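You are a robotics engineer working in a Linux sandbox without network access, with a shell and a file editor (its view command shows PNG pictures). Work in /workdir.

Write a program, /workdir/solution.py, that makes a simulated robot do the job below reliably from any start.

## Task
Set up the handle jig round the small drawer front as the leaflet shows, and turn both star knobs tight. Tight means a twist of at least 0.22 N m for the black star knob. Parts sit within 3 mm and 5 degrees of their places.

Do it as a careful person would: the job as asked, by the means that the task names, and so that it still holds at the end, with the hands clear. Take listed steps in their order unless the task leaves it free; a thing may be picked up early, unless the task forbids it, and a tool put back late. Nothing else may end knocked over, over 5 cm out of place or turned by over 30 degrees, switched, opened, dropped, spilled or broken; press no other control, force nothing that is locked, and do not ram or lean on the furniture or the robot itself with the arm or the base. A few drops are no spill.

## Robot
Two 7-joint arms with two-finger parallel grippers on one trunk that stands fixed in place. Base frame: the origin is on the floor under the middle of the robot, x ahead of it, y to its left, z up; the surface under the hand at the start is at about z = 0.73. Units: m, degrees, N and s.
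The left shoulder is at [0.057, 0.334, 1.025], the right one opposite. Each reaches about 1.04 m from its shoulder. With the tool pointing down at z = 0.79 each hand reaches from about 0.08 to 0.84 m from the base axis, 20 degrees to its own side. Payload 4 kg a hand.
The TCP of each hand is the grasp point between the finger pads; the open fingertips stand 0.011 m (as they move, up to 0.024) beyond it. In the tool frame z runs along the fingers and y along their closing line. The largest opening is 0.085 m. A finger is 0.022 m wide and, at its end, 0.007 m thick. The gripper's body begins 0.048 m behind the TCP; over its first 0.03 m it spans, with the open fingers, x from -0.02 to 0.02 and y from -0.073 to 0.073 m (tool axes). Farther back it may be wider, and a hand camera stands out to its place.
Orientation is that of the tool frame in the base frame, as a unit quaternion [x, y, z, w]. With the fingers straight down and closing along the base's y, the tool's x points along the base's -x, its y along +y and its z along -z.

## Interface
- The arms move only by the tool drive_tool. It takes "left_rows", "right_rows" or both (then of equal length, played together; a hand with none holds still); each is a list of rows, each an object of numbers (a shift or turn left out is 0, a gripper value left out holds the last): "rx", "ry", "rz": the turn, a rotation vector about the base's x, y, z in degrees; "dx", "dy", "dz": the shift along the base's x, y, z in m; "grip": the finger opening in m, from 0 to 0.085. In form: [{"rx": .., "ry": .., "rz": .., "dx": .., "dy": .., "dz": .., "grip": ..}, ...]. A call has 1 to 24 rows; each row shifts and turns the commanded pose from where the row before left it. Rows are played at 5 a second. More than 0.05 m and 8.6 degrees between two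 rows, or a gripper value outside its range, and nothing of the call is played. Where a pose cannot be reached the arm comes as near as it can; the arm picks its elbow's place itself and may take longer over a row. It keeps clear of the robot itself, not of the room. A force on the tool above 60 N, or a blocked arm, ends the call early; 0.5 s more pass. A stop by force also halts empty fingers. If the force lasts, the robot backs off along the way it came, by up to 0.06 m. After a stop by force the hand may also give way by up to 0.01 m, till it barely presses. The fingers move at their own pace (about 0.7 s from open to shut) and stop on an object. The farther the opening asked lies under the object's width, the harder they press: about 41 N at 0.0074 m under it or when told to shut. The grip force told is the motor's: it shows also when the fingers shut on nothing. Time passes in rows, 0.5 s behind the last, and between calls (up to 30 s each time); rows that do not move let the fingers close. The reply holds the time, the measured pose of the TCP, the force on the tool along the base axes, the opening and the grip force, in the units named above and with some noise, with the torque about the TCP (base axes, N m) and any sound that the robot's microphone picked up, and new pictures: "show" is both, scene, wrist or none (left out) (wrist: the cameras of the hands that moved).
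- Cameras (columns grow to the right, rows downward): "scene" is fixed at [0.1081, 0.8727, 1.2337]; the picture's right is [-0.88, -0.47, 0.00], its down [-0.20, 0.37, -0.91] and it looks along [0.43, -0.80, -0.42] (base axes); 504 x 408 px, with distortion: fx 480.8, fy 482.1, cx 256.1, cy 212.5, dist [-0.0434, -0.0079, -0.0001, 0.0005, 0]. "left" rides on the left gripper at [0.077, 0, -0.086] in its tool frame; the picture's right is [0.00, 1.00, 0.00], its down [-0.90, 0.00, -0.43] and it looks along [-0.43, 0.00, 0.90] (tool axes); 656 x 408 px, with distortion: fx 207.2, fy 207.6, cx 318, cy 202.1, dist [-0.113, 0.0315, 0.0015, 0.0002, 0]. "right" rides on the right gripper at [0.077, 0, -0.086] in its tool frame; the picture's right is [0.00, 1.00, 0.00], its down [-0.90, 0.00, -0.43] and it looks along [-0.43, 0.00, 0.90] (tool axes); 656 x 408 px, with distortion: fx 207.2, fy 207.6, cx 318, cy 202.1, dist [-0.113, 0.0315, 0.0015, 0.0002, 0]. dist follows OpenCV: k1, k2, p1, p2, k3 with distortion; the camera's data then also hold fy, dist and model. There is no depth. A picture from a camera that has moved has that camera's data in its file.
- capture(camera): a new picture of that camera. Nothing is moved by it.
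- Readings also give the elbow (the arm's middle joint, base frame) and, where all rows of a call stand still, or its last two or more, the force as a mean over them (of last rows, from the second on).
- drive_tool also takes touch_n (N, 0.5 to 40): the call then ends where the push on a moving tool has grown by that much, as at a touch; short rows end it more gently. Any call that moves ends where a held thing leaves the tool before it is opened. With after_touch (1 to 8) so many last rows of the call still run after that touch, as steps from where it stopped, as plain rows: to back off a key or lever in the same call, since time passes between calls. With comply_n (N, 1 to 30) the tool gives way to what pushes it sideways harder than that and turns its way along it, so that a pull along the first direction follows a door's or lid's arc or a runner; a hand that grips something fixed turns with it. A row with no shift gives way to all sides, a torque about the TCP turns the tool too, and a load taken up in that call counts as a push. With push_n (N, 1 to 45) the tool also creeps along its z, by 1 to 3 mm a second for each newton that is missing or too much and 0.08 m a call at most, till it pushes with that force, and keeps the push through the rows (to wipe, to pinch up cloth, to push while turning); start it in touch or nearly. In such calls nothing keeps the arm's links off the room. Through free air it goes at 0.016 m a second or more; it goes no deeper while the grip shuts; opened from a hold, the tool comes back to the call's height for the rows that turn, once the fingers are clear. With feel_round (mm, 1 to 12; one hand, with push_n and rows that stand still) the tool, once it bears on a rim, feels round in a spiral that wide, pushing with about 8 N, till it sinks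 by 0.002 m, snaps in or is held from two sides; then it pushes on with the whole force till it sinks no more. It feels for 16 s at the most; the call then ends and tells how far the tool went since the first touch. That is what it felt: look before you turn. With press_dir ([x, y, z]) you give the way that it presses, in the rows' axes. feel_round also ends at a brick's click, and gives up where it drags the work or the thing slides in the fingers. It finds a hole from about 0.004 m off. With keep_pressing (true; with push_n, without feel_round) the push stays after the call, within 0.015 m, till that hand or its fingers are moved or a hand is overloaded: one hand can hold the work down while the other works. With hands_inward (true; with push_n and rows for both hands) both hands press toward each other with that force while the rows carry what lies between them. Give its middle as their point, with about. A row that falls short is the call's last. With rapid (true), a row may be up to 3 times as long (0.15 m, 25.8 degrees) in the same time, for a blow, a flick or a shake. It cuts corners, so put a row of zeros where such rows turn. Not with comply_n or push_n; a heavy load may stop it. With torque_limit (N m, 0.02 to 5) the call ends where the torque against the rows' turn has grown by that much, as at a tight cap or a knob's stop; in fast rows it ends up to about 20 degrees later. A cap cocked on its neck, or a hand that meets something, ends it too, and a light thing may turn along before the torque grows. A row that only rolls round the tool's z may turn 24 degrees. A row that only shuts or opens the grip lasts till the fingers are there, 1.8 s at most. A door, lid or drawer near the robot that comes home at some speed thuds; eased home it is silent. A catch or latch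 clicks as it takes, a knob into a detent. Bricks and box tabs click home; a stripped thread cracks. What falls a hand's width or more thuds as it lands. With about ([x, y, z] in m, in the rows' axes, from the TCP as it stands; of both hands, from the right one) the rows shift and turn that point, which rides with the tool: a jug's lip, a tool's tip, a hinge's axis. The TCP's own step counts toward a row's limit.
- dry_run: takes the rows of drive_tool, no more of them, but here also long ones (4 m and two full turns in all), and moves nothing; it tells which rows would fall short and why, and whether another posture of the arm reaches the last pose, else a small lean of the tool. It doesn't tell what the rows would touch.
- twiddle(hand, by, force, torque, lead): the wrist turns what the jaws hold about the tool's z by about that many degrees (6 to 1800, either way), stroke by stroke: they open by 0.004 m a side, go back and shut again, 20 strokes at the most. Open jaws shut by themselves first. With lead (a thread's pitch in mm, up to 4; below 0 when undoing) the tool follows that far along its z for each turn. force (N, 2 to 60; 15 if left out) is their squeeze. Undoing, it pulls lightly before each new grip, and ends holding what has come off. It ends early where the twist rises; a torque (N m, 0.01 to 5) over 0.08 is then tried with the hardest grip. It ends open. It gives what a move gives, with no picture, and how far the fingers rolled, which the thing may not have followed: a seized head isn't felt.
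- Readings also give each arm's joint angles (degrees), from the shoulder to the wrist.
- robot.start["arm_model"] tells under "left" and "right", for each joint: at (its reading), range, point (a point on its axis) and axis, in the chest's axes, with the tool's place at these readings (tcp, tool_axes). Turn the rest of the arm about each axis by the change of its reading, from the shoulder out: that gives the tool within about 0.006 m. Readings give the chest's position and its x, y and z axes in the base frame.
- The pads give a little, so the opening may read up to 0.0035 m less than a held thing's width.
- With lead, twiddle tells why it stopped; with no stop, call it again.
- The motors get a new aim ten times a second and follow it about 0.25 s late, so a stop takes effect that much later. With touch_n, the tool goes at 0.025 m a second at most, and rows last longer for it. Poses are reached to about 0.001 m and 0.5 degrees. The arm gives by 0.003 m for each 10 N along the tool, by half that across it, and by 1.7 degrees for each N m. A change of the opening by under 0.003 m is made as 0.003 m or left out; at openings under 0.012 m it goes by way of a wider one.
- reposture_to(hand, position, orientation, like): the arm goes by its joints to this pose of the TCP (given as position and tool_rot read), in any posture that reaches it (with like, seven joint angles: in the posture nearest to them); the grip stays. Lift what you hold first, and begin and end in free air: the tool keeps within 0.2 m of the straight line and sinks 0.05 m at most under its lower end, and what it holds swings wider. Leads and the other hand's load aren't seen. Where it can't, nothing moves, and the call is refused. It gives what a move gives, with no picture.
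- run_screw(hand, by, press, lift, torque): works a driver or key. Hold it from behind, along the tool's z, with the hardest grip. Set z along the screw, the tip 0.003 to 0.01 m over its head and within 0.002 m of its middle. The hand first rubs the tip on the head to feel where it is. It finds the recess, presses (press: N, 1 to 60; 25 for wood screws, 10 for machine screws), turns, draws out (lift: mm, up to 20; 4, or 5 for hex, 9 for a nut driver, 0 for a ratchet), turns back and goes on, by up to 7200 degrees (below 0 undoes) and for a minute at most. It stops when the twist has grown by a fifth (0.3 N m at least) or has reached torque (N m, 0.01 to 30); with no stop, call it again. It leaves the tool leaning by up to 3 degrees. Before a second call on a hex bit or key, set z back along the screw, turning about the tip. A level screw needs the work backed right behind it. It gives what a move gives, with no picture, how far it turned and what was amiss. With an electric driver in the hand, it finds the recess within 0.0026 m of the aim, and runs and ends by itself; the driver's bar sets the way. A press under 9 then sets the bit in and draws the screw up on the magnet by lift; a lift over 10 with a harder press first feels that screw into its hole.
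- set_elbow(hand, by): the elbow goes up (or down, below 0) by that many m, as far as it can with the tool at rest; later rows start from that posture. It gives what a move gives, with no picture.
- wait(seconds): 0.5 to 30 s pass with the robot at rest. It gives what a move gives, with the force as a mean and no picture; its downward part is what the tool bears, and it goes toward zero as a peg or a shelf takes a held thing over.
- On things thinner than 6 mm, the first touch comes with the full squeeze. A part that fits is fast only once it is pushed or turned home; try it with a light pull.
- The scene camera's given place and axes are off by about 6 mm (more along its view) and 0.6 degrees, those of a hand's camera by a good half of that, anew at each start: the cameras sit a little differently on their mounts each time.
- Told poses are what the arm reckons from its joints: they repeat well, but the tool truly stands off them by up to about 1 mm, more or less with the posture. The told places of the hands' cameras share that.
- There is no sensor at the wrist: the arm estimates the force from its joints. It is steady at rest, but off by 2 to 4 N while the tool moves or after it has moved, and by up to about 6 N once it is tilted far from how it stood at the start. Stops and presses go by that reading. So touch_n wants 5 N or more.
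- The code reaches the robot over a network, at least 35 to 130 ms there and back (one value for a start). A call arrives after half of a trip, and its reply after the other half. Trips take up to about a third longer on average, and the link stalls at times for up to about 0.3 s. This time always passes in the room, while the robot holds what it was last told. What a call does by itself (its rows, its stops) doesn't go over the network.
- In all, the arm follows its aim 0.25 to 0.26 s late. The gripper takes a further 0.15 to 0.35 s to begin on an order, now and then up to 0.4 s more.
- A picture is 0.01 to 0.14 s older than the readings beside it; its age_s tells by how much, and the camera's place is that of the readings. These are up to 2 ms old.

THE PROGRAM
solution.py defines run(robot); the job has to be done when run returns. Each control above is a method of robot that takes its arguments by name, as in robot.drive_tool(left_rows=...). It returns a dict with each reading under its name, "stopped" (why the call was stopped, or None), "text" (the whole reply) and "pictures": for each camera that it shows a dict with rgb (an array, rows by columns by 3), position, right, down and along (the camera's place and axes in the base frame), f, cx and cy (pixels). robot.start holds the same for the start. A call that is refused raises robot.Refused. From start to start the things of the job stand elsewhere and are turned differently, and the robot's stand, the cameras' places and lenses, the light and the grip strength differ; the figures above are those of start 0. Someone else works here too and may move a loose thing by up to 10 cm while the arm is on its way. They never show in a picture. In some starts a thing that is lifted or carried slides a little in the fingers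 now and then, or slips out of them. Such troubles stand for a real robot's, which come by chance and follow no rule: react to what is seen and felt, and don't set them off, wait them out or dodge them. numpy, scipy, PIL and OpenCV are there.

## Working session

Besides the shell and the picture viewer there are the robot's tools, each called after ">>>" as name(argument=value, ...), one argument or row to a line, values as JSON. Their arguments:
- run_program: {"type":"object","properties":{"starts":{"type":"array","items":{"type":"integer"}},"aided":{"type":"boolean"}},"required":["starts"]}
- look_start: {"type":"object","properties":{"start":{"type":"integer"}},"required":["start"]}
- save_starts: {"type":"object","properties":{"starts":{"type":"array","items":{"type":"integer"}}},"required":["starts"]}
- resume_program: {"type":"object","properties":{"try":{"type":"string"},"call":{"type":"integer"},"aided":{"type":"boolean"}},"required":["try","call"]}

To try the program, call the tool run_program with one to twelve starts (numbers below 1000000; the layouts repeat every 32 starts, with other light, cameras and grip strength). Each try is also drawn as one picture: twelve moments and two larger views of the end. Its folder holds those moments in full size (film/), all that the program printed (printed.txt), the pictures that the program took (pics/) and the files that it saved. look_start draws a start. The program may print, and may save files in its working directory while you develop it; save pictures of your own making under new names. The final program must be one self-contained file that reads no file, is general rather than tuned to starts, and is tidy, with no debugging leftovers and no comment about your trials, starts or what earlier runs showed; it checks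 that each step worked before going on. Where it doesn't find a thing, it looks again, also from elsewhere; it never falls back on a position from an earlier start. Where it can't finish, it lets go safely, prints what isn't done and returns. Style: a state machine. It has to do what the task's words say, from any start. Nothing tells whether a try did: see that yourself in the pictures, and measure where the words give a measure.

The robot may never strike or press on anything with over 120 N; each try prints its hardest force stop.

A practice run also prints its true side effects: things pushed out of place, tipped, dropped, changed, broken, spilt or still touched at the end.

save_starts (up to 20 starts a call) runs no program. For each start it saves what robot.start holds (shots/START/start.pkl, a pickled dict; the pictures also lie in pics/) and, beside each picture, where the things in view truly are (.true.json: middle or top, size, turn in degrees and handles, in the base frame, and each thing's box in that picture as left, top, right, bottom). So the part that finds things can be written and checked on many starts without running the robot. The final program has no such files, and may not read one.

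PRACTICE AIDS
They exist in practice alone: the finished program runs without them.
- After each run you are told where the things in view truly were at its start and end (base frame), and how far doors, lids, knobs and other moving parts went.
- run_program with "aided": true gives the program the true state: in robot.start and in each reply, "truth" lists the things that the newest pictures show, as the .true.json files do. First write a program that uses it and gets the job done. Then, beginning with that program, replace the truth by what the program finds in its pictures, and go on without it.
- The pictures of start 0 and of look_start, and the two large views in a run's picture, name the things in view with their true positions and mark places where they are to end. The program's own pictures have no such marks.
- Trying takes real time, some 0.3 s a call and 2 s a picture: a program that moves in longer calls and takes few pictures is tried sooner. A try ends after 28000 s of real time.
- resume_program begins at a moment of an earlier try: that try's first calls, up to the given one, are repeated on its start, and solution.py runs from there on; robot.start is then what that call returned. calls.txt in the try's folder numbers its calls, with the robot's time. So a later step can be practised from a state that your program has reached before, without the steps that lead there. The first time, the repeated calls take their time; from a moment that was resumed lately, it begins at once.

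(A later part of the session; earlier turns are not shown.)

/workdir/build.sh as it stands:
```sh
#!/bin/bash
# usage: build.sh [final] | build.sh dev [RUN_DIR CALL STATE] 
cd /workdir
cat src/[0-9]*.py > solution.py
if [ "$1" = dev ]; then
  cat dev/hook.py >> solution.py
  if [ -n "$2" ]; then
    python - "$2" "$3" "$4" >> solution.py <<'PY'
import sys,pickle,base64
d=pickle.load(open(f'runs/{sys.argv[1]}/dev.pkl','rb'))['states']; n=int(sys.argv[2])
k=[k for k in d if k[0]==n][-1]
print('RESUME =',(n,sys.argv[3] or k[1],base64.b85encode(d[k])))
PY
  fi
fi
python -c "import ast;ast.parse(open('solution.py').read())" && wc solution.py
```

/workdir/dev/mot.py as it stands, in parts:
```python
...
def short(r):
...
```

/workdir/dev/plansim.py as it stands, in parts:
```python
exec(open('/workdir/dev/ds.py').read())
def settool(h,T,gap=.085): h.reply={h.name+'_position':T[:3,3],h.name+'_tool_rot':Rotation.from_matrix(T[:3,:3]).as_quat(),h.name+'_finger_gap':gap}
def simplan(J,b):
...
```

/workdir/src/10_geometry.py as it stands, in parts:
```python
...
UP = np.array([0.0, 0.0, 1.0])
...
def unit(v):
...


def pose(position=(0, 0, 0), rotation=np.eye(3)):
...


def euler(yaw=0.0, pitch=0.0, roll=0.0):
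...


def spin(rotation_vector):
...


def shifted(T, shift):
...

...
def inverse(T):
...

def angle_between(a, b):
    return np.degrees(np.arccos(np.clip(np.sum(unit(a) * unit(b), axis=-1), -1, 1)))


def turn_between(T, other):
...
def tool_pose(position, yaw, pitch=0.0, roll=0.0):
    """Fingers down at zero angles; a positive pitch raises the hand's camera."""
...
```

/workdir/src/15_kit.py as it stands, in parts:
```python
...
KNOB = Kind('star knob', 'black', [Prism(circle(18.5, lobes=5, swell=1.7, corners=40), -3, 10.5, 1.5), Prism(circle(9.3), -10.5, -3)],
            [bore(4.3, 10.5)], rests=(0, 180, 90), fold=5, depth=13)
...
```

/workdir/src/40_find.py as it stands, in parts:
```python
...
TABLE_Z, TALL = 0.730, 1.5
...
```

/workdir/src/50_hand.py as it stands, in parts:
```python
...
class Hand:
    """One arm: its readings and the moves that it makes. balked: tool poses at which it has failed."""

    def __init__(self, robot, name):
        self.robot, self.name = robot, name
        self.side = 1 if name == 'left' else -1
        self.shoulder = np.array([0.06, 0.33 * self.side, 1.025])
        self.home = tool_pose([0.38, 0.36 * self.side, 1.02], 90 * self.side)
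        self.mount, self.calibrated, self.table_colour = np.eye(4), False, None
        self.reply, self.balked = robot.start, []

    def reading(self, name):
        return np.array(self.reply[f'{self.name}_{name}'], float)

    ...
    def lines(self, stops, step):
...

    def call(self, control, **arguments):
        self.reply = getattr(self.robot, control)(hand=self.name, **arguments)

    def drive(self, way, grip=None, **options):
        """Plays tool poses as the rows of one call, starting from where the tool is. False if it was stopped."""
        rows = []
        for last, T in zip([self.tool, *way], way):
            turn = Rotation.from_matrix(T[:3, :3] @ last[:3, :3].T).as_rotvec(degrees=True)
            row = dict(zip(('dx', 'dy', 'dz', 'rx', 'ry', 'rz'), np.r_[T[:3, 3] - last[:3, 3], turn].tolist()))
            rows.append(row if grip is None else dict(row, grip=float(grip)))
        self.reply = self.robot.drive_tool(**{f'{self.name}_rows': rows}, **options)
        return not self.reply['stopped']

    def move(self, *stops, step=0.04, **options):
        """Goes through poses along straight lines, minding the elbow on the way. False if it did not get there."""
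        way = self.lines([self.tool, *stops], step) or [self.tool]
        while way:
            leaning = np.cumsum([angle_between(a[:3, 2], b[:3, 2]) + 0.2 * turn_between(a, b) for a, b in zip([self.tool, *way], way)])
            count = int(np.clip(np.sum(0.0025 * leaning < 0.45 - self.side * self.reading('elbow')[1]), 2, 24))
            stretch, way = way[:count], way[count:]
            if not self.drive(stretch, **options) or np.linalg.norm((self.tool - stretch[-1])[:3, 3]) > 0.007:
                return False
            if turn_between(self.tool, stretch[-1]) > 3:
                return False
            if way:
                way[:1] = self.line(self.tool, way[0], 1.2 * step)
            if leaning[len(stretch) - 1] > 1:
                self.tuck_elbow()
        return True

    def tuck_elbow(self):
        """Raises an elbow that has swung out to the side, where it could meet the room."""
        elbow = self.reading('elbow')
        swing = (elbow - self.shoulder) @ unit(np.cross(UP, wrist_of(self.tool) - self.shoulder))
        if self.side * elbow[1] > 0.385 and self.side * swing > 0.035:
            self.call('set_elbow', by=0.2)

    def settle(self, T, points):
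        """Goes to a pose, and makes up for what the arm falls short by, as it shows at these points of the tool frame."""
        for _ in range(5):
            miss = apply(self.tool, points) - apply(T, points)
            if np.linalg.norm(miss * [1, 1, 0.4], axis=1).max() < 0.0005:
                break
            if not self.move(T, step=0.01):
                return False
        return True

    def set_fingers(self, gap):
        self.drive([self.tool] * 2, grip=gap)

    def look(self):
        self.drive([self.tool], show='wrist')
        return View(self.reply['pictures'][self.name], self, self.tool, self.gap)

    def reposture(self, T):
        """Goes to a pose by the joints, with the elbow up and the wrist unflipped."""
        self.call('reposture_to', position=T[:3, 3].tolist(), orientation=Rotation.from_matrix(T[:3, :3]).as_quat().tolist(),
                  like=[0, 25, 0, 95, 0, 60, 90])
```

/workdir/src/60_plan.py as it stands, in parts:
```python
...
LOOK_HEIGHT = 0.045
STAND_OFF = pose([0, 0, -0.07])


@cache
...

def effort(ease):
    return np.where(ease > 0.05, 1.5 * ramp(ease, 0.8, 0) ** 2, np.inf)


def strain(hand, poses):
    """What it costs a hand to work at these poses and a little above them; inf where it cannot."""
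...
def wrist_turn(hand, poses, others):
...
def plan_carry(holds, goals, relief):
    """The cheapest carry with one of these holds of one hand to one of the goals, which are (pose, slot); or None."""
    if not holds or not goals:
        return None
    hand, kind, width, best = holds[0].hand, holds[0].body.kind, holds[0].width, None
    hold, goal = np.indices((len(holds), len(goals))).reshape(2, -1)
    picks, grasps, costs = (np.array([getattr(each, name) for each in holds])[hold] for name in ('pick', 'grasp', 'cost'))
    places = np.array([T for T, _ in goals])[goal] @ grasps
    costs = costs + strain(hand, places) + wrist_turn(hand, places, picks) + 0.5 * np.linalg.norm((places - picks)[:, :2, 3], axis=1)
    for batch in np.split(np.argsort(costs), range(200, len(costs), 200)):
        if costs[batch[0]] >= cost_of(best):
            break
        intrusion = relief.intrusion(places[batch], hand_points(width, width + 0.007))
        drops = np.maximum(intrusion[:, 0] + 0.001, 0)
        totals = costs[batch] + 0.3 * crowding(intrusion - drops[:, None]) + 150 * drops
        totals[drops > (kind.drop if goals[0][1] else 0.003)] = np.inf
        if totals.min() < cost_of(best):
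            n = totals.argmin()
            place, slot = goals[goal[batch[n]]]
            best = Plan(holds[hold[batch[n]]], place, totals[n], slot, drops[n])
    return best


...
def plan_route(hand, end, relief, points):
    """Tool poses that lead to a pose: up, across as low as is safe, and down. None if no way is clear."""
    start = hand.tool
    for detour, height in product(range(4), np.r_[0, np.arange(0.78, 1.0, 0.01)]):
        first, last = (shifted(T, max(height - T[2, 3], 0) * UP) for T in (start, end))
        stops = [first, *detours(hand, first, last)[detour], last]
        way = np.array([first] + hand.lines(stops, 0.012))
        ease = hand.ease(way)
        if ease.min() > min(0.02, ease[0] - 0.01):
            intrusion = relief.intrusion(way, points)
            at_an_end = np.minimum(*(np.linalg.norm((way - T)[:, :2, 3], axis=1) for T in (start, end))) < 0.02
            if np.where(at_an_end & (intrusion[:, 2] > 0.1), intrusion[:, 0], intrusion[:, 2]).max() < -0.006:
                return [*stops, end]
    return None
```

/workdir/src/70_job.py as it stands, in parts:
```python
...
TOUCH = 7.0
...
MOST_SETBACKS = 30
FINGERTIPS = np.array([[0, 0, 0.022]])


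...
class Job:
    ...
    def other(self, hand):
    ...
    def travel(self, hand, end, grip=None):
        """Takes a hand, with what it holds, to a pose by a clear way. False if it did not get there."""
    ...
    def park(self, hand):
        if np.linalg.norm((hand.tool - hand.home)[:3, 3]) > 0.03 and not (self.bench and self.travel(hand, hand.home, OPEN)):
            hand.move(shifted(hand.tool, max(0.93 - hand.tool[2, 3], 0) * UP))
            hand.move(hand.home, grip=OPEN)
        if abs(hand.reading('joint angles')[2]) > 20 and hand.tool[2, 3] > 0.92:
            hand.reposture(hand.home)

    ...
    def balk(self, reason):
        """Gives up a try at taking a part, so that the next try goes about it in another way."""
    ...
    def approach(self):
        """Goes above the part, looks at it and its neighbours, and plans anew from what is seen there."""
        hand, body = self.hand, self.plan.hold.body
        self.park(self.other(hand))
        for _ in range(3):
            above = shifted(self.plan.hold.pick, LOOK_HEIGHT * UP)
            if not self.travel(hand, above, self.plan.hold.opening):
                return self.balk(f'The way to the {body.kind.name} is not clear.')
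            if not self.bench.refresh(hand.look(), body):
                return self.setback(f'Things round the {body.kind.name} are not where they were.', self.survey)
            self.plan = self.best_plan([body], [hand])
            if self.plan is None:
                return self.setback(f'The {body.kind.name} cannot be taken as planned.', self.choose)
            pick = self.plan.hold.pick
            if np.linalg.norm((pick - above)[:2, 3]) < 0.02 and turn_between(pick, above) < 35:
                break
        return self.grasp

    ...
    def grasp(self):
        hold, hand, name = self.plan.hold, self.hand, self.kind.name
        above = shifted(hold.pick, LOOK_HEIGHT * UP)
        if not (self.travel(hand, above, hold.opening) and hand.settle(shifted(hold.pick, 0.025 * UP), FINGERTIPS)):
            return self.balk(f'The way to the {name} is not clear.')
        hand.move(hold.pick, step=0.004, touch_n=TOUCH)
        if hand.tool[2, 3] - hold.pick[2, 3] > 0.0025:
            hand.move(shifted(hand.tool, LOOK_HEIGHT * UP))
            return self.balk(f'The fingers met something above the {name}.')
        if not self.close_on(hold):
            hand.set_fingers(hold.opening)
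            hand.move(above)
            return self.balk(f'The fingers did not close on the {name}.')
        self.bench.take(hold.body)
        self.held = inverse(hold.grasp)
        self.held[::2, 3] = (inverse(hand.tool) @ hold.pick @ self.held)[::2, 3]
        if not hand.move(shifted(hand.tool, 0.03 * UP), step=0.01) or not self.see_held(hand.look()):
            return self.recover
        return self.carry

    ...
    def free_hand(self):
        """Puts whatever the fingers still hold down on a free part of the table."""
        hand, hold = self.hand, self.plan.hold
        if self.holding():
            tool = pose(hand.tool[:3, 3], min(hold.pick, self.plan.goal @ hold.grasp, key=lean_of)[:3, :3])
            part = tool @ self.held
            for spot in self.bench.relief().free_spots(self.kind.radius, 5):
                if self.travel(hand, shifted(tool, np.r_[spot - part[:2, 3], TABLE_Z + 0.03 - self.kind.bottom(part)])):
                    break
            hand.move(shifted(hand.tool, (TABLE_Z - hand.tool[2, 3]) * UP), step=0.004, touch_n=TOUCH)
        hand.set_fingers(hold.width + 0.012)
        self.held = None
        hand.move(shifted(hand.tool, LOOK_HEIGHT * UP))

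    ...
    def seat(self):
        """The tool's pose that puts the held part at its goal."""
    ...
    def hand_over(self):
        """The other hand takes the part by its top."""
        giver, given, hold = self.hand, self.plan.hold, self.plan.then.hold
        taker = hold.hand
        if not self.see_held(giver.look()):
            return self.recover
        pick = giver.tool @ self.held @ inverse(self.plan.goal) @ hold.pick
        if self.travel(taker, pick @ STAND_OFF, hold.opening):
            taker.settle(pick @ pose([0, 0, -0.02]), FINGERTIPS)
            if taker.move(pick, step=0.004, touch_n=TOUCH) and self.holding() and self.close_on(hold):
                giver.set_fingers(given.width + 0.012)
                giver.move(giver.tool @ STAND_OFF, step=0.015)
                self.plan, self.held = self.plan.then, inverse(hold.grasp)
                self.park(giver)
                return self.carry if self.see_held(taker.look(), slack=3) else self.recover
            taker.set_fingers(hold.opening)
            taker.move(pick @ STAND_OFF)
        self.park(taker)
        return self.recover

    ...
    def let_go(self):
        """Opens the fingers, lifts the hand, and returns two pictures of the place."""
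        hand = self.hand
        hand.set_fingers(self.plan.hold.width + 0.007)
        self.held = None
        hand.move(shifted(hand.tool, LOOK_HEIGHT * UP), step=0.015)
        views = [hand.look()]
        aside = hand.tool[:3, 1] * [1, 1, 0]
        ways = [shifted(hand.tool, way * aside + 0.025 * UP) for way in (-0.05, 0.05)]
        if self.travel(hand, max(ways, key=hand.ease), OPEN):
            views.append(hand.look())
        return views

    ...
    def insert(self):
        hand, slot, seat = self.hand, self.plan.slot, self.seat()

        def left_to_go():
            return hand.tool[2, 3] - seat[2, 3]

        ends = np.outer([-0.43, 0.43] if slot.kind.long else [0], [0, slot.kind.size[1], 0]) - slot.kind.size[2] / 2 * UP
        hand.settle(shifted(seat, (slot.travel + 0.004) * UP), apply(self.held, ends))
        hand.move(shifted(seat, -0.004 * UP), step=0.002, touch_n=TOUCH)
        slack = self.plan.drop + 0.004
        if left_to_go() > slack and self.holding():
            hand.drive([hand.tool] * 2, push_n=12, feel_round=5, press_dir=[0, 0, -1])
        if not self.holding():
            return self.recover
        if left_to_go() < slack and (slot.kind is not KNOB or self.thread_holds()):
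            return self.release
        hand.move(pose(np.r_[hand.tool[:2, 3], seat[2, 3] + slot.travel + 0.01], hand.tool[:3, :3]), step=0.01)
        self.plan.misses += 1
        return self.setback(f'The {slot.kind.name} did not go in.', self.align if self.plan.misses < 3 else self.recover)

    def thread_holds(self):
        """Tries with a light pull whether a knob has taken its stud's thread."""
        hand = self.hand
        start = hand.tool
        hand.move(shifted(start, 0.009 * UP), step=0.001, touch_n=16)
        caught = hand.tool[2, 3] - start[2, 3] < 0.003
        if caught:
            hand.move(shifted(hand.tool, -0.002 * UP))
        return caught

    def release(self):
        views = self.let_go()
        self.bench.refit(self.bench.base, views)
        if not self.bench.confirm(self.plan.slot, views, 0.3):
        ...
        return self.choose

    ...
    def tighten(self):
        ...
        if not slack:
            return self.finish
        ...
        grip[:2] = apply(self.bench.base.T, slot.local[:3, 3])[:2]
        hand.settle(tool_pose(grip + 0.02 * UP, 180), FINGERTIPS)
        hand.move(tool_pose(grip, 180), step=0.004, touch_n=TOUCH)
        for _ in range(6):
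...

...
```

```bash
cd /workdir && python - <<'EOF'
p='src/50_hand.py'; s=open(p).read()
s=s.replace('''    """One arm: its readings and the moves that it makes. balked: tool poses at which it has failed."""
''','''    """One arm: its readings and the moves that it makes.

    aim: the pose that the tool has been told to hold; balked: tool poses at which it has failed.
    """
''')
s=s.replace("        self.reply, self.balked = robot.start, []\n","        self.reply, self.balked = robot.start, []\n        self.aim = self.tool\n")
old=s[s.index("    def call(self"):s.index("    def tuck_elbow")]
new='''    def call(self, control, **arguments):
        self.reply = getattr(self.robot, control)(hand=self.name, **arguments)
        self.aim = self.tool

    def drive(self, way, grip=None, **options):
        """Plays tool poses as the rows of one call. False if it was stopped or fell short."""
        rows = []
        for last, T in zip([self.aim, *way], way):
            turn = Rotation.from_matrix(T[:3, :3] @ last[:3, :3].T).as_rotvec(degrees=True)
            row = dict(zip(('dx', 'dy', 'dz', 'rx', 'ry', 'rz'), np.r_[T[:3, 3] - last[:3, 3], turn].tolist()))
            rows.append(row if grip is None else dict(row, grip=float(grip)))
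        self.reply = self.robot.drive_tool(**{f'{self.name}_rows': rows}, **options)
        tool, end = self.tool, way[-1]
        arrived = not self.reply['stopped'] and np.linalg.norm((tool - end)[:3, 3]) < 0.006 and turn_between(tool, end) < 3
        # The tool trembles round its aim, so one reading says little about where the aim truly is.
        self.aim = between(end, tool, 0.2) if arrived and 'push_n' not in options else tool
        return arrived

    def move(self, *stops, step=0.04, **options):
        """Goes through poses along straight lines, minding the elbow on the way. False if it did not get there."""
        way = self.lines([self.aim, *stops], step) or [self.aim]
        while way:
            leaning = np.cumsum([angle_between(a[:3, 2], b[:3, 2]) + 0.2 * turn_between(a, b) for a, b in zip([self.aim, *way], way)])
            count = int(np.clip(np.sum(0.0025 * leaning < 0.45 - self.side * self.reading('elbow')[1]), 2, 24))
            stretch, way = way[:count], way[count:]
            if not self.drive(stretch, **options):
                return False
            if leaning[len(stretch) - 1] > 1:
                self.tuck_elbow()
        return True

'''
s=s.replace(old,new)
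old=s[s.index("    def settle(self"):s.index("    def set_fingers")]
s=s.replace(old,'')
s=s.replace("self.drive([self.tool] * 2, grip=gap)","self.drive([self.aim] * 2, grip=gap)").replace("self.drive([self.tool], show='wrist')","self.drive([self.aim], show='wrist')")
s=s.replace('''                  like=[0, 25, 0, 95, 0, 60, 90])''','''                  like=[0, 25, 0, 95, 0, 60, 90])''')
s=s.replace('''    def set_fingers(self, gap):''','''    def rise(self, height, step=0.015, **options):
        return self.move(shifted(self.aim, height * UP), step=step, **options)

    def set_fingers(self, gap):''')
open(p,'w').write(s)
p='src/10_geometry.py'; s=open(p).read()
s=s.replace('''def angle_between(a, b):''','''def between(T, other, share):
    turn = Rotation.from_matrix(other[:3, :3] @ T[:3, :3].T).as_rotvec()
    return pose(T[:3, 3] + share * (other - T)[:3, 3], spin(share * turn) @ T[:3, :3])


def angle_between(a, b):''')
open(p,'w').write(s)
p='src/60_plan.py'; s=open(p).read()
s=s.replace("STAND_OFF = pose([0, 0, -0.07])\n","STAND_OFF = pose([0, 0, -0.07])\nFIRST_TURN = [pose(rotation=euler(-angle)) for angle in range(0, 101, 20)]\n")
s=s.replace('''    places = np.array([T for T, _ in goals])[goal] @ grasps
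''','''    targets = np.array([T for T, _ in goals])[goal]
    places = targets @ grasps
''')
s=s.replace('''    for batch in np.split(np.argsort(costs), range(200''','''    if kind is KNOB and goals[0][1]:
        screwed = targets @ FIRST_TURN[-1] @ grasps
        costs += np.where(wrist_turn(hand, places, screwed) < 0.36, strain(hand, screwed), np.inf)
    for batch in np.split(np.argsort(costs), range(200''')
s=s.replace('''    start = hand.tool
    for detour''','''    start = hand.aim
    for detour''')
s=s.replace('''def effort(ease):''','''def backed(tool, distance):
    """A tool pose drawn back from a part: as nearly straight up as the plane of the pads allows."""
    return shifted(tool, distance * unit(UP - tool[2, 1] * tool[:3, 1]))


def effort(ease):''')
open(p,'w').write(s)
p='src/70_job.py'; s=open(p).read()
s=s.replace("FINGERTIPS = np.array([[0, 0, 0.022]])\n","")
s=s.replace("above = shifted(self.plan.hold.pick, LOOK_HEIGHT * UP)","above = backed(self.plan.hold.pick, LOOK_HEIGHT)")
s=s.replace('''        above = shifted(hold.pick, LOOK_HEIGHT * UP)
        if not (self.travel(hand, above, hold.opening) and hand.settle(shifted(hold.pick, 0.025 * UP), FINGERTIPS)):
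''','''        above = backed(hold.pick, LOOK_HEIGHT)
        if not self.travel(hand, above, hold.opening):
''')
s=s.replace('''            hand.move(shifted(hand.tool, LOOK_HEIGHT * UP))
            return self.balk(f'The fingers met''','''            hand.move(above)
            return self.balk(f'The fingers met''')
s=s.replace("if not hand.move(shifted(hand.tool, 0.03 * UP), step=0.01) or","if not hand.rise(0.03, step=0.01) or")
s=s.replace("        hand.move(shifted(hand.tool, LOOK_HEIGHT * UP))\n","        hand.rise(LOOK_HEIGHT)\n")
s=s.replace("hand.move(shifted(hand.tool, LOOK_HEIGHT * UP), step=0.015)","hand.rise(LOOK_HEIGHT)")
s=s.replace("hand.move(shifted(hand.tool, max(0.93 - hand.tool[2, 3], 0) * UP))","hand.rise(max(0.93 - hand.tool[2, 3], 0))")
s=s.replace("hand.move(shifted(hand.tool, (TABLE_Z - hand.tool[2, 3]) * UP), step=0.004, touch_n=TOUCH)","hand.rise(TABLE_Z - hand.tool[2, 3], step=0.004, touch_n=TOUCH)")
s=s.replace("            taker.settle(pick @ pose([0, 0, -0.02]), FINGERTIPS)\n","")
s=s.replace("giver.move(giver.tool @ STAND_OFF","giver.move(giver.aim @ STAND_OFF")
old=s[s.index("        ends = np.outer([-0.43"):s.index("        hand.move(shifted(seat, -0.004 * UP), step=0.002")]
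s=s.replace(old,"        hand.move(shifted(seat, (slot.travel + 0.006) * UP), step=0.005)\n")
s=s.replace("hand.drive([hand.tool] * 2, push_n","hand.drive([hand.aim] * 2, push_n")
s=s.replace("hand.move(pose(np.r_[hand.tool[:2, 3], seat[2, 3] + slot.travel + 0.01], hand.tool[:3, :3]), step=0.01)","hand.rise(slot.travel + 0.01 - left_to_go(), step=0.01)")
s=s.replace("self.thread_holds()","self.thread_takes()")
old=s[s.index("    def thread_holds"):s.index("    def release(self)")]
new='''    def thread_takes(self):
        """Gives a knob a first turn, bearing lightly on it, and tries with a light pull whether its thread has taken."""
        hand = self.hand
        knob = pose(shifted(hand.tool @ self.held, -0.0025 * UP)[:3, 3], self.plan.goal[:3, :3])
        hand.move(*(knob @ turn @ inverse(self.held) for turn in FIRST_TURN))
        start = hand.tool
        hand.rise(0.011, step=0.001, touch_n=16)
        caught = hand.tool[2, 3] - start[2, 3] < 0.003
        if caught:
            hand.move(start)
        return caught

'''
s=s.replace(old,new)
s=s.replace("        hand.settle(tool_pose(grip + 0.02 * UP, 180), FINGERTIPS)\n","        hand.move(tool_pose(grip + 0.03 * UP, 180))\n")
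open(p,'w').write(s)
p='dev/plansim.py'; s=open(p).read()
s=s.replace("h.name+'_finger_gap':gap}","h.name+'_finger_gap':gap}; h.aim=T"); open(p,'w').write(s)
EOF
grep -n "settle(" src/*.py; grep "^== choose" runs/014_start1/log.txt | tail -4; ./build.sh dev 014_start1 $(grep "^== choose" runs/014_start1/log.txt | tail -2 | head -1 | sed 's/.*@\([0-9]*\).*/\1/')
```

```text
== choose @340 257s
== choose @361 278s
== choose @381 296s
== choose @504 384s
 1714 10719 99290 solution.py
```

```bash
cd /workdir && wc -l src/*.py && cat src/70_job.py
```

```text
   73 src/10_geometry.py
  149 src/15_kit.py
  117 src/20_view.py
  168 src/30_fit.py
  181 src/40_find.py
  129 src/45_bench.py
  133 src/50_hand.py
  281 src/60_plan.py
  394 src/70_job.py
 1625 total


# ---------------------------------------------------------------------------------------------- the job

TOUCH = 7.0
TWIST = 0.35
MOST_SETBACKS = 30


def survey_poses(hand, round_number):
    """Places from which a hand looks over its half of the table, a little different each time."""
    across, along, turn = [(0, 0, 0), (-0.04, 0.06, 25), (0.01, -0.06, -20)][round_number % 3]
    places = [(0.38, 0.36, 1.02, 90), (0.50, 0.12, 1.10, 110), (0.58, 0.33, 1.10, 180),
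              (0.40, 0.40, 0.92, 90), (0.40, 0.25, 0.92, 90), (0.40, 0.10, 0.92, 90), (0.66, 0.10, 0.92, 90),
              (0.67, 0.25, 0.92, 90), (0.68, 0.40, 0.92, 90), (0.68, 0.34, 0.92, 180), (0.50, 0.25, 0.92, 180),
              (0.33, 0.25, 0.92, 180)]
    poses = [tool_pose([x + across, min(y + along, 0.40) * hand.side, z], (yaw + turn) * hand.side) for x, y, z, yaw in places]
    return [T for T in poses if hand.ease(T) > 0.1]


def circling_poses(hand, base):
    """Places from which a hand looks at the base from all round."""
    poses = []
    for yaw, pitch in ((290, 0), (240, 25), (200, 0), (150, 10), (100, 0), (80, 25), (80, -22), (40, 0)):
        T = tool_pose([0, 0, 0], yaw * hand.side, pitch)
        target = apply(base.T, [-0.02, 0.05 * hand.side, 0.012])
        place = target - T[:3, :3] @ [0.044, 0, 0.132]
        place[2] = max(place[2], 0.87)
        homeward = unit((hand.shoulder - target) * [1, 1, 0])
        poses += islice((pose(place + back * homeward, T[:3, :3]) for back in np.arange(0, 0.12, 0.01)
                         if hand.ease(pose(place + back * homeward, T[:3, :3])) > 0.3), 1)
    return poses


class Job:
    """The state machine: each state does one thing, checks it, and returns the next state.

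    plan is the carry under way, and held the pose of its part in the tool frame while the fingers have it.
    """

    def __init__(self, robot):
        self.robot, self.hands = robot, [Hand(robot, 'left'), Hand(robot, 'right')]
        self.bench = self.plan = self.held = None
        self.surveys = self.setbacks = 0
        self.tight = []

    def run(self):
        state = self.wake
        while state:
            state = self.step(state)

    def step(self, state):
        try:
            return state()
        except self.robot.Refused as refusal:
            if state == self.finish:
                return self.report
            return self.setback(f'A move was refused: {refusal}', self.survey if self.held is None else self.recover, 3)

    def setback(self, reason, state, weight=1):
        """Notes that something did not work, and goes on with that state unless too much has gone wrong."""
        print(reason)
        self.setbacks += weight
        return state if self.setbacks <= MOST_SETBACKS else self.finish

    @property
    def hand(self):
        return self.plan.hold.hand

    @property
    def kind(self):
        return self.plan.hold.body.kind

    def other(self, hand):
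        return self.hands[hand is self.hands[0]]

    # ------------------------------------------------------------------ getting about

    def travel(self, hand, end, grip=None):
        """Takes a hand, with what it holds, to a pose by a clear way. False if it did not get there."""
        points = hand_points(round(hand.gap, 3), round(grip or hand.gap, 3))
        loaded = self.held is not None and hand is self.hand
        if loaded:
            points = np.vstack([points, apply(self.held, part_points(self.kind))])
        stops = plan_route(hand, end, self.bench.relief(), points)
        return stops is not None and hand.move(*stops, step=0.03 if loaded else 0.04, grip=grip)

    def park(self, hand):
        if np.linalg.norm((hand.tool - hand.home)[:3, 3]) > 0.03 and not (self.bench and self.travel(hand, hand.home, OPEN)):
            hand.rise(max(0.93 - hand.tool[2, 3], 0))
            hand.move(hand.home, grip=OPEN)
        if abs(hand.reading('joint angles')[2]) > 20 and hand.tool[2, 3] > 0.92:
            hand.reposture(hand.home)

    def look_from(self, hand, poses):
        for each in self.hands:
            self.park(each)
        views = [hand.look() for T in poses if hand.move(T)]
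        hand.move(hand.home)
        return views

    # ------------------------------------------------------------------ looking over the table

    def wake(self):
        for hand in self.hands:
            hand.reposture(hand.home)
        return self.survey

    def survey(self):
        views = [view for hand in self.hands for view in self.look_from(hand, survey_poses(hand, self.surveys))]
        self.surveys += 1
        if self.bench is None:
            for hand in self.hands:
                hand.table_colour = np.nanmedian([table_colour(view.rgb) for view in views if view.hand is hand], axis=0)
            base = find_base(views)
            if base is None:
                return self.setback('The base is not to be seen.', self.survey, 8)
            self.bench = Bench(base)
        for hand in self.hands:
            views += self.look_from(hand, circling_poses(hand, self.bench.base))
            if not hand.calibrated:
                self.bench.base.T = calibrate(hand, self.bench.base.T, [view for view in views if view.hand is hand])
        self.bench.refit(self.bench.base, best_views(views, self.bench.base.position, 12))
        for slot in self.bench.open_slots():
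            self.bench.confirm(slot, best_views(views, apply(self.bench.base.T, slot.local[:3, 3]), 6), 0.5)
        self.bench.survey(views)
        return self.choose

    # ------------------------------------------------------------------ fetching a part

    def plans_for(self, body, hand, purpose):
        """Ways to bring a part into the jig directly or through the other hand, or to shift it to where there is room."""
        kind, relief = body.kind, self.bench.relief(without=body)
        if purpose == 'fit' and body.upright:
            yield plan_carry(holds_on(hand, body, main_grip(kind), relief), slot_goals(self.bench, kind), relief)
        for grip in {main_grip(kind), spare_grip(kind)} if purpose == 'turn' and not body.upright else ():
            yield plan_handover(holds_on(hand, body, grip, relief), self.other(hand), slot_goals(self.bench, kind), relief)
        if purpose == 'shift':
            yield plan_carry(holds_on(hand, body, main_grip(kind), relief), table_goals(body, self.bench.relief()), relief)

    def best_plan(self, parts, hands, purposes=('fit', 'turn', 'shift')):
        for purpose in purposes:
            plans = [plan for body in parts for hand in hands for plan in self.plans_for(body, hand, purpose) if plan]
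            if plans:
                return min(plans, key=cost_of)
        return None

    def choose(self):
        slots = self.bench.open_slots()
        if not slots:
            return self.tighten
        parts = [body for body in self.bench.loose if any(slot.kind is body.kind for slot in slots)]
        if not parts:
            return self.setback(f'No {slots[0].kind.name} is to be seen.', self.survey, 5)
        in_the_way = [body for body in self.bench.loose if body not in parts
                      and any(np.linalg.norm(body.position - part.position) < body.kind.radius + 0.05 for part in parts)]
        self.plan = self.best_plan(parts, self.hands) or self.best_plan(in_the_way, self.hands, ['shift'])
        if self.plan is None:
            return self.setback(f'No hand can take the {parts[0].kind.name}.', self.survey, 5)
        return self.approach

    def balk(self, reason):
        """Gives up a try at taking a part, so that the next try goes about it in another way."""
        self.hand.balked.append(self.plan.hold.pick)
        return self.setback(reason, self.survey)

    def approach(self):
        """Goes above the part, looks at it and its neighbours, and plans anew from what is seen there."""
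        hand, body = self.hand, self.plan.hold.body
        self.park(self.other(hand))
        for _ in range(3):
            above = backed(self.plan.hold.pick, LOOK_HEIGHT)
            if not self.travel(hand, above, self.plan.hold.opening):
                return self.balk(f'The way to the {body.kind.name} is not clear.')
            if not self.bench.refresh(hand.look(), body):
                return self.setback(f'Things round the {body.kind.name} are not where they were.', self.survey)
            self.plan = self.best_plan([body], [hand])
            if self.plan is None:
                return self.setback(f'The {body.kind.name} cannot be taken as planned.', self.choose)
            pick = self.plan.hold.pick
            if np.linalg.norm((pick - above)[:2, 3]) < 0.02 and turn_between(pick, above) < 35:
                break
        return self.grasp

    def close_on(self, hold):
        """Shuts a hand's fingers. False if they do not then stand as far apart as the part is wide."""
        hold.hand.set_fingers(0)
        return -0.004 < hold.hand.gap - hold.width < 0.003

    def grasp(self):
        hold, hand, name = self.plan.hold, self.hand, self.kind.name
        above = backed(hold.pick, LOOK_HEIGHT)
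        if not self.travel(hand, above, hold.opening):
            return self.balk(f'The way to the {name} is not clear.')
        hand.move(hold.pick, step=0.004, touch_n=TOUCH)
        if hand.tool[2, 3] - hold.pick[2, 3] > 0.0025:
            hand.move(above)
            return self.balk(f'The fingers met something above the {name}.')
        if not self.close_on(hold):
            hand.set_fingers(hold.opening)
            hand.move(above)
            return self.balk(f'The fingers did not close on the {name}.')
        self.bench.take(hold.body)
        self.held = inverse(hold.grasp)
        self.held[::2, 3] = (inverse(hand.tool) @ hold.pick @ self.held)[::2, 3]
        if not hand.rise(0.03, step=0.01) or not self.see_held(hand.look()):
            return self.recover
        return self.carry

    def holding(self):
        return self.hand.gap > self.plan.hold.width - 0.007

    def see_held(self, view, slack=1):
        """Measures how the part sits in the fingers. False if it is not seen there."""
        T, score = fit_held(self.kind, view.tool @ self.held, view, slack)
        if score < 0.3 or not self.holding():
            return False
        self.held = inverse(view.tool) @ T
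        return True

    def recover(self):
        """After a slip, or with a part that sits badly in the fingers: frees the hand and looks over the table."""
        self.hand.call('wait', seconds=1.5)
        self.free_hand()
        return self.setback(f'The {self.kind.name} was not held as it should be.', self.survey)

    def free_hand(self):
        """Puts whatever the fingers still hold down on a free part of the table."""
        hand, hold = self.hand, self.plan.hold
        if self.holding():
            tool = pose(hand.tool[:3, 3], min(hold.pick, self.plan.goal @ hold.grasp, key=lean_of)[:3, :3])
            part = tool @ self.held
            for spot in self.bench.relief().free_spots(self.kind.radius, 5):
                if self.travel(hand, shifted(tool, np.r_[spot - part[:2, 3], TABLE_Z + 0.03 - self.kind.bottom(part)])):
                    break
            hand.rise(TABLE_Z - hand.tool[2, 3], step=0.004, touch_n=TOUCH)
        hand.set_fingers(hold.width + 0.012)
        self.held = None
        hand.rise(LOOK_HEIGHT)

    # ------------------------------------------------------------------ putting it in its place

    def seat(self):
        """The tool's pose that puts the held part at its goal."""
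        return self.plan.goal @ inverse(self.held)

    def carry(self):
        height = 0 if self.plan.then else 0.01 + (self.plan.slot.travel if self.plan.slot else 0)
        if not self.travel(self.hand, shifted(self.seat(), height * UP)):
            self.hand.balked.append(self.seat())
            return self.recover
        return self.hand_over if self.plan.then else self.align if self.plan.slot else self.set_down

    def hand_over(self):
        """The other hand takes the part by its top."""
        giver, given, hold = self.hand, self.plan.hold, self.plan.then.hold
        taker = hold.hand
        if not self.see_held(giver.look()):
            return self.recover
        pick = giver.tool @ self.held @ inverse(self.plan.goal) @ hold.pick
        if self.travel(taker, pick @ STAND_OFF, hold.opening):
            if taker.move(pick, step=0.004, touch_n=TOUCH) and self.holding() and self.close_on(hold):
                giver.set_fingers(given.width + 0.012)
                giver.move(giver.aim @ STAND_OFF, step=0.015)
                self.plan, self.held = self.plan.then, inverse(hold.grasp)
                self.park(giver)
                return self.carry if self.see_held(taker.look(), slack=3) else self.recover
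            taker.set_fingers(hold.opening)
            taker.move(pick @ STAND_OFF)
        self.park(taker)
        return self.recover

    def set_down(self):
        """Stands the part on the table, to be taken again in another way."""
        hand, kind = self.hand, self.kind
        if not self.see_held(hand.look()):
            return self.recover
        hand.move(shifted(self.seat(), -0.004 * UP), step=0.0015, touch_n=TOUCH)
        if not self.holding():
            return self.recover
        body = identify(kind, self.plan.goal, self.let_go(), self.bench.bodies())
        if body.score < 0.4:
            return self.setback(f'The {kind.name} did not stay where it was set down.', self.survey)
        self.bench.loose.append(body)
        return self.setback(f'The {kind.name} has been moved to where there is more room.', self.choose)

    def let_go(self):
        """Opens the fingers, lifts the hand, and returns two pictures of the place."""
        hand = self.hand
        hand.set_fingers(self.plan.hold.width + 0.007)
        self.held = None
        hand.rise(LOOK_HEIGHT)
        views = [hand.look()]
        aside = hand.tool[:3, 1] * [1, 1, 0]
        ways = [shifted(hand.tool, way * aside + 0.025 * UP) for way in (-0.05, 0.05)]
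        if self.travel(hand, max(ways, key=hand.ease), OPEN):
            views.append(hand.look())
        return views

    def align(self):
        """Measures the part and its place in one picture, and brings the one above the other."""
        hand, slot = self.hand, self.plan.slot
        for _ in range(3):
            view = hand.look()
            if not self.see_held(view):
                return self.recover
            place = self.bench.locate(slot, view, Body(slot.kind, view.tool @ self.held))
            self.plan.goal = min(slot.kind.twins(place, like=self.plan.goal), key=lambda T: turn_between(T, self.plan.goal))
            hover = shifted(self.seat(), (slot.travel + 0.008) * UP)
            if np.linalg.norm((hover - view.tool)[:2, 3]) < 0.003 and turn_between(hover, view.tool) < 2:
                break
            hand.move(hover)
        return self.insert

    def insert(self):
        hand, slot, seat = self.hand, self.plan.slot, self.seat()

        def left_to_go():
            return hand.tool[2, 3] - seat[2, 3]

        hand.move(shifted(seat, (slot.travel + 0.006) * UP), step=0.005)
        hand.move(shifted(seat, -0.004 * UP), step=0.002, touch_n=TOUCH)
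        slack = self.plan.drop + 0.004
        if left_to_go() > slack and self.holding():
            hand.drive([hand.aim] * 2, push_n=12, feel_round=5, press_dir=[0, 0, -1])
        if not self.holding():
            return self.recover
        if left_to_go() < slack and (slot.kind is not KNOB or self.thread_takes()):
            return self.release
        hand.rise(slot.travel + 0.01 - left_to_go(), step=0.01)
        self.plan.misses += 1
        return self.setback(f'The {slot.kind.name} did not go in.', self.align if self.plan.misses < 3 else self.recover)

    def thread_takes(self):
        """Gives a knob a first turn, bearing lightly on it, and tries with a light pull whether its thread has taken."""
        hand = self.hand
        knob = pose(shifted(hand.tool @ self.held, -0.0025 * UP)[:3, 3], self.plan.goal[:3, :3])
        hand.move(*(knob @ turn @ inverse(self.held) for turn in FIRST_TURN))
        start = hand.tool
        hand.rise(0.011, step=0.001, touch_n=16)
        caught = hand.tool[2, 3] - start[2, 3] < 0.003
        if caught:
            hand.move(start)
        return caught

    def release(self):
        views = self.let_go()
        self.bench.refit(self.bench.base, views)
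        if not self.bench.confirm(self.plan.slot, views, 0.3):
            return self.setback(f'The {self.kind.name} is not seen to sit in its place.', self.survey)
        return self.choose

    # ------------------------------------------------------------------ the knobs, and the end

    def tighten(self):
        slack = [slot for slot in self.bench.slots if slot.kind is KNOB and slot not in self.tight]
        if not slack:
            return self.finish
        slot = slack[0]
        knob = self.bench.base.T @ slot.seen
        grip = knob[:3, 3] + (KNOB.size[2] / 2 - KNOB.depth + tip_reach(KNOB.width)) * UP
        hand = max(self.hands, key=lambda hand: hand.ease(tool_pose(grip, 180)))
        self.park(self.other(hand))
        if not self.travel(hand, tool_pose(grip + LOOK_HEIGHT * UP, 180), KNOB.width + 0.016):
            return self.setback('The way to a knob is not clear.', self.tighten)
        self.bench.refit(self.bench.base, [hand.look()])
        grip[:2] = apply(self.bench.base.T, slot.local[:3, 3])[:2]
        hand.move(tool_pose(grip + 0.03 * UP, 180))
        hand.move(tool_pose(grip, 180), step=0.004, touch_n=TOUCH)
        for _ in range(6):
            hand.call('twiddle', by=900, force=15, torque=TWIST, lead=1.25)
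            if 'rose to the torque' in hand.reply['text']:
                self.tight.append(slot)
                break
        hand.set_fingers(KNOB.width + 0.016)
        hand.rise(LOOK_HEIGHT)
        return self.tighten if slot in self.tight else self.setback('A knob did not come tight.', self.tighten)

    def finish(self):
        if self.held is not None:
            self.free_hand()
        for hand in self.hands:
            self.park(hand)
        return self.report

    def report(self):
        slots = self.bench.slots if self.bench else leaflet()
        undone = [f'the {slot.kind.name} of step {slot.step} is not in place' for slot in slots if slot.seen is None]
        undone += ['a star knob is not tight' for slot in slots if slot.kind is KNOB and slot not in self.tight]
        print('Not done: ' + '; '.join(undone) + '.' if undone else 'The jig is set up and both knobs are tight.')


def run(robot):
    Job(robot).run()
```

>>> resume_program(
  try="014_start1",
  call=381,
  aided=true,
)

```text
start 1: the program ran to its end; ended at 1073 s after 61 calls; force stops 0; side effects: none; picture: runs/016_start1/film.png
truly, at the start (base frame, m): brass dog middle [0.43, 0.305, 0.747], turned 155.0 degrees; brass dog middle [0.432, 0.107, 0.747], turned 30.0 degrees; brass dog middle [0.391, 0.378, 0.747], turned -42.0 degrees; brass dog middle [0.444, 0.171, 0.747], turned 6.0 degrees; silver drill bush middle [0.474, 0.398, 0.741], turned -49.0 degrees; silver drill bush middle [0.617, 0.259, 0.741], turned 6.0 degrees; black drill bush middle [0.512, 0.253, 0.741], turned -110.0 degrees; small drawer front middle [0.389, -0.257, 0.739], turned 178.0 degrees; dowelled fence middle [0.472, -0.047, 0.746], turned 89.0 degrees; red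 guide bar middle [0.725, 0.06, 0.746], turned -90.0 degrees; spacer block middle [0.454, -0.17, 0.739], turned 132.0 degrees; thick washer middle [0.735, 0.355, 0.766], turned -90.0 degrees; spacer block middle [0.722, -0.189, 0.739], turned -119.0 degrees; thick washer middle [0.735, 0.295, 0.766], turned -90.0 degrees; black star knob middle [0.798, -0.178, 0.74], turned 110.0 degrees; black star knob middle [0.721, -0.338, 0.74], turned -160.0 degrees
truly, at the end (base frame, m): brass dog middle [0.629, 0.005, 0.753], turned 16.0 degrees; brass dog middle [0.629, 0.115, 0.753], turned 2.0 degrees; silver drill bush middle [0.59, 0.125, 0.785], turned -73.0 degrees; silver drill bush middle [0.591, -0.003, 0.785], turned -3.0 degrees; black drill bush middle [0.59, 0.06, 0.785], turned -125.0 degrees; small drawer front middle [0.589, 0.059, 0.763], turned -90.0 degrees; dowelled fence middle [0.551, 0.06, 0.756], turned 90.0 degrees; red guide bar middle [0.59, 0.061, 0.779], turned -90.0 degrees; spacer block middle [0.59, 0.186, 0.763], turned 90.0 degrees; thick washer middle [0.59, -0.065, 0.786], turned -130.0 degrees; black star knob middle [0.59, 0.185, 0.799], turned 154.0 degrees; black star knob middle [0.59, -0.065, 0.799], turned -150.0 degrees; brass knob middle [0.51, 0.485, 0.753], turned 90.0 degrees; dark drawer middle [0.53, 0.553, 0.774], turned -90.0 degrees; brass knob middle [0.56, 0.485, 0.753], turned 90.0 degrees; brass knob middle [0.61, 0.485, 0.753], turned 90.0 degrees
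[442] The jig is set up and both knobs are tight.
442 calls, 12 pics, 201s
```

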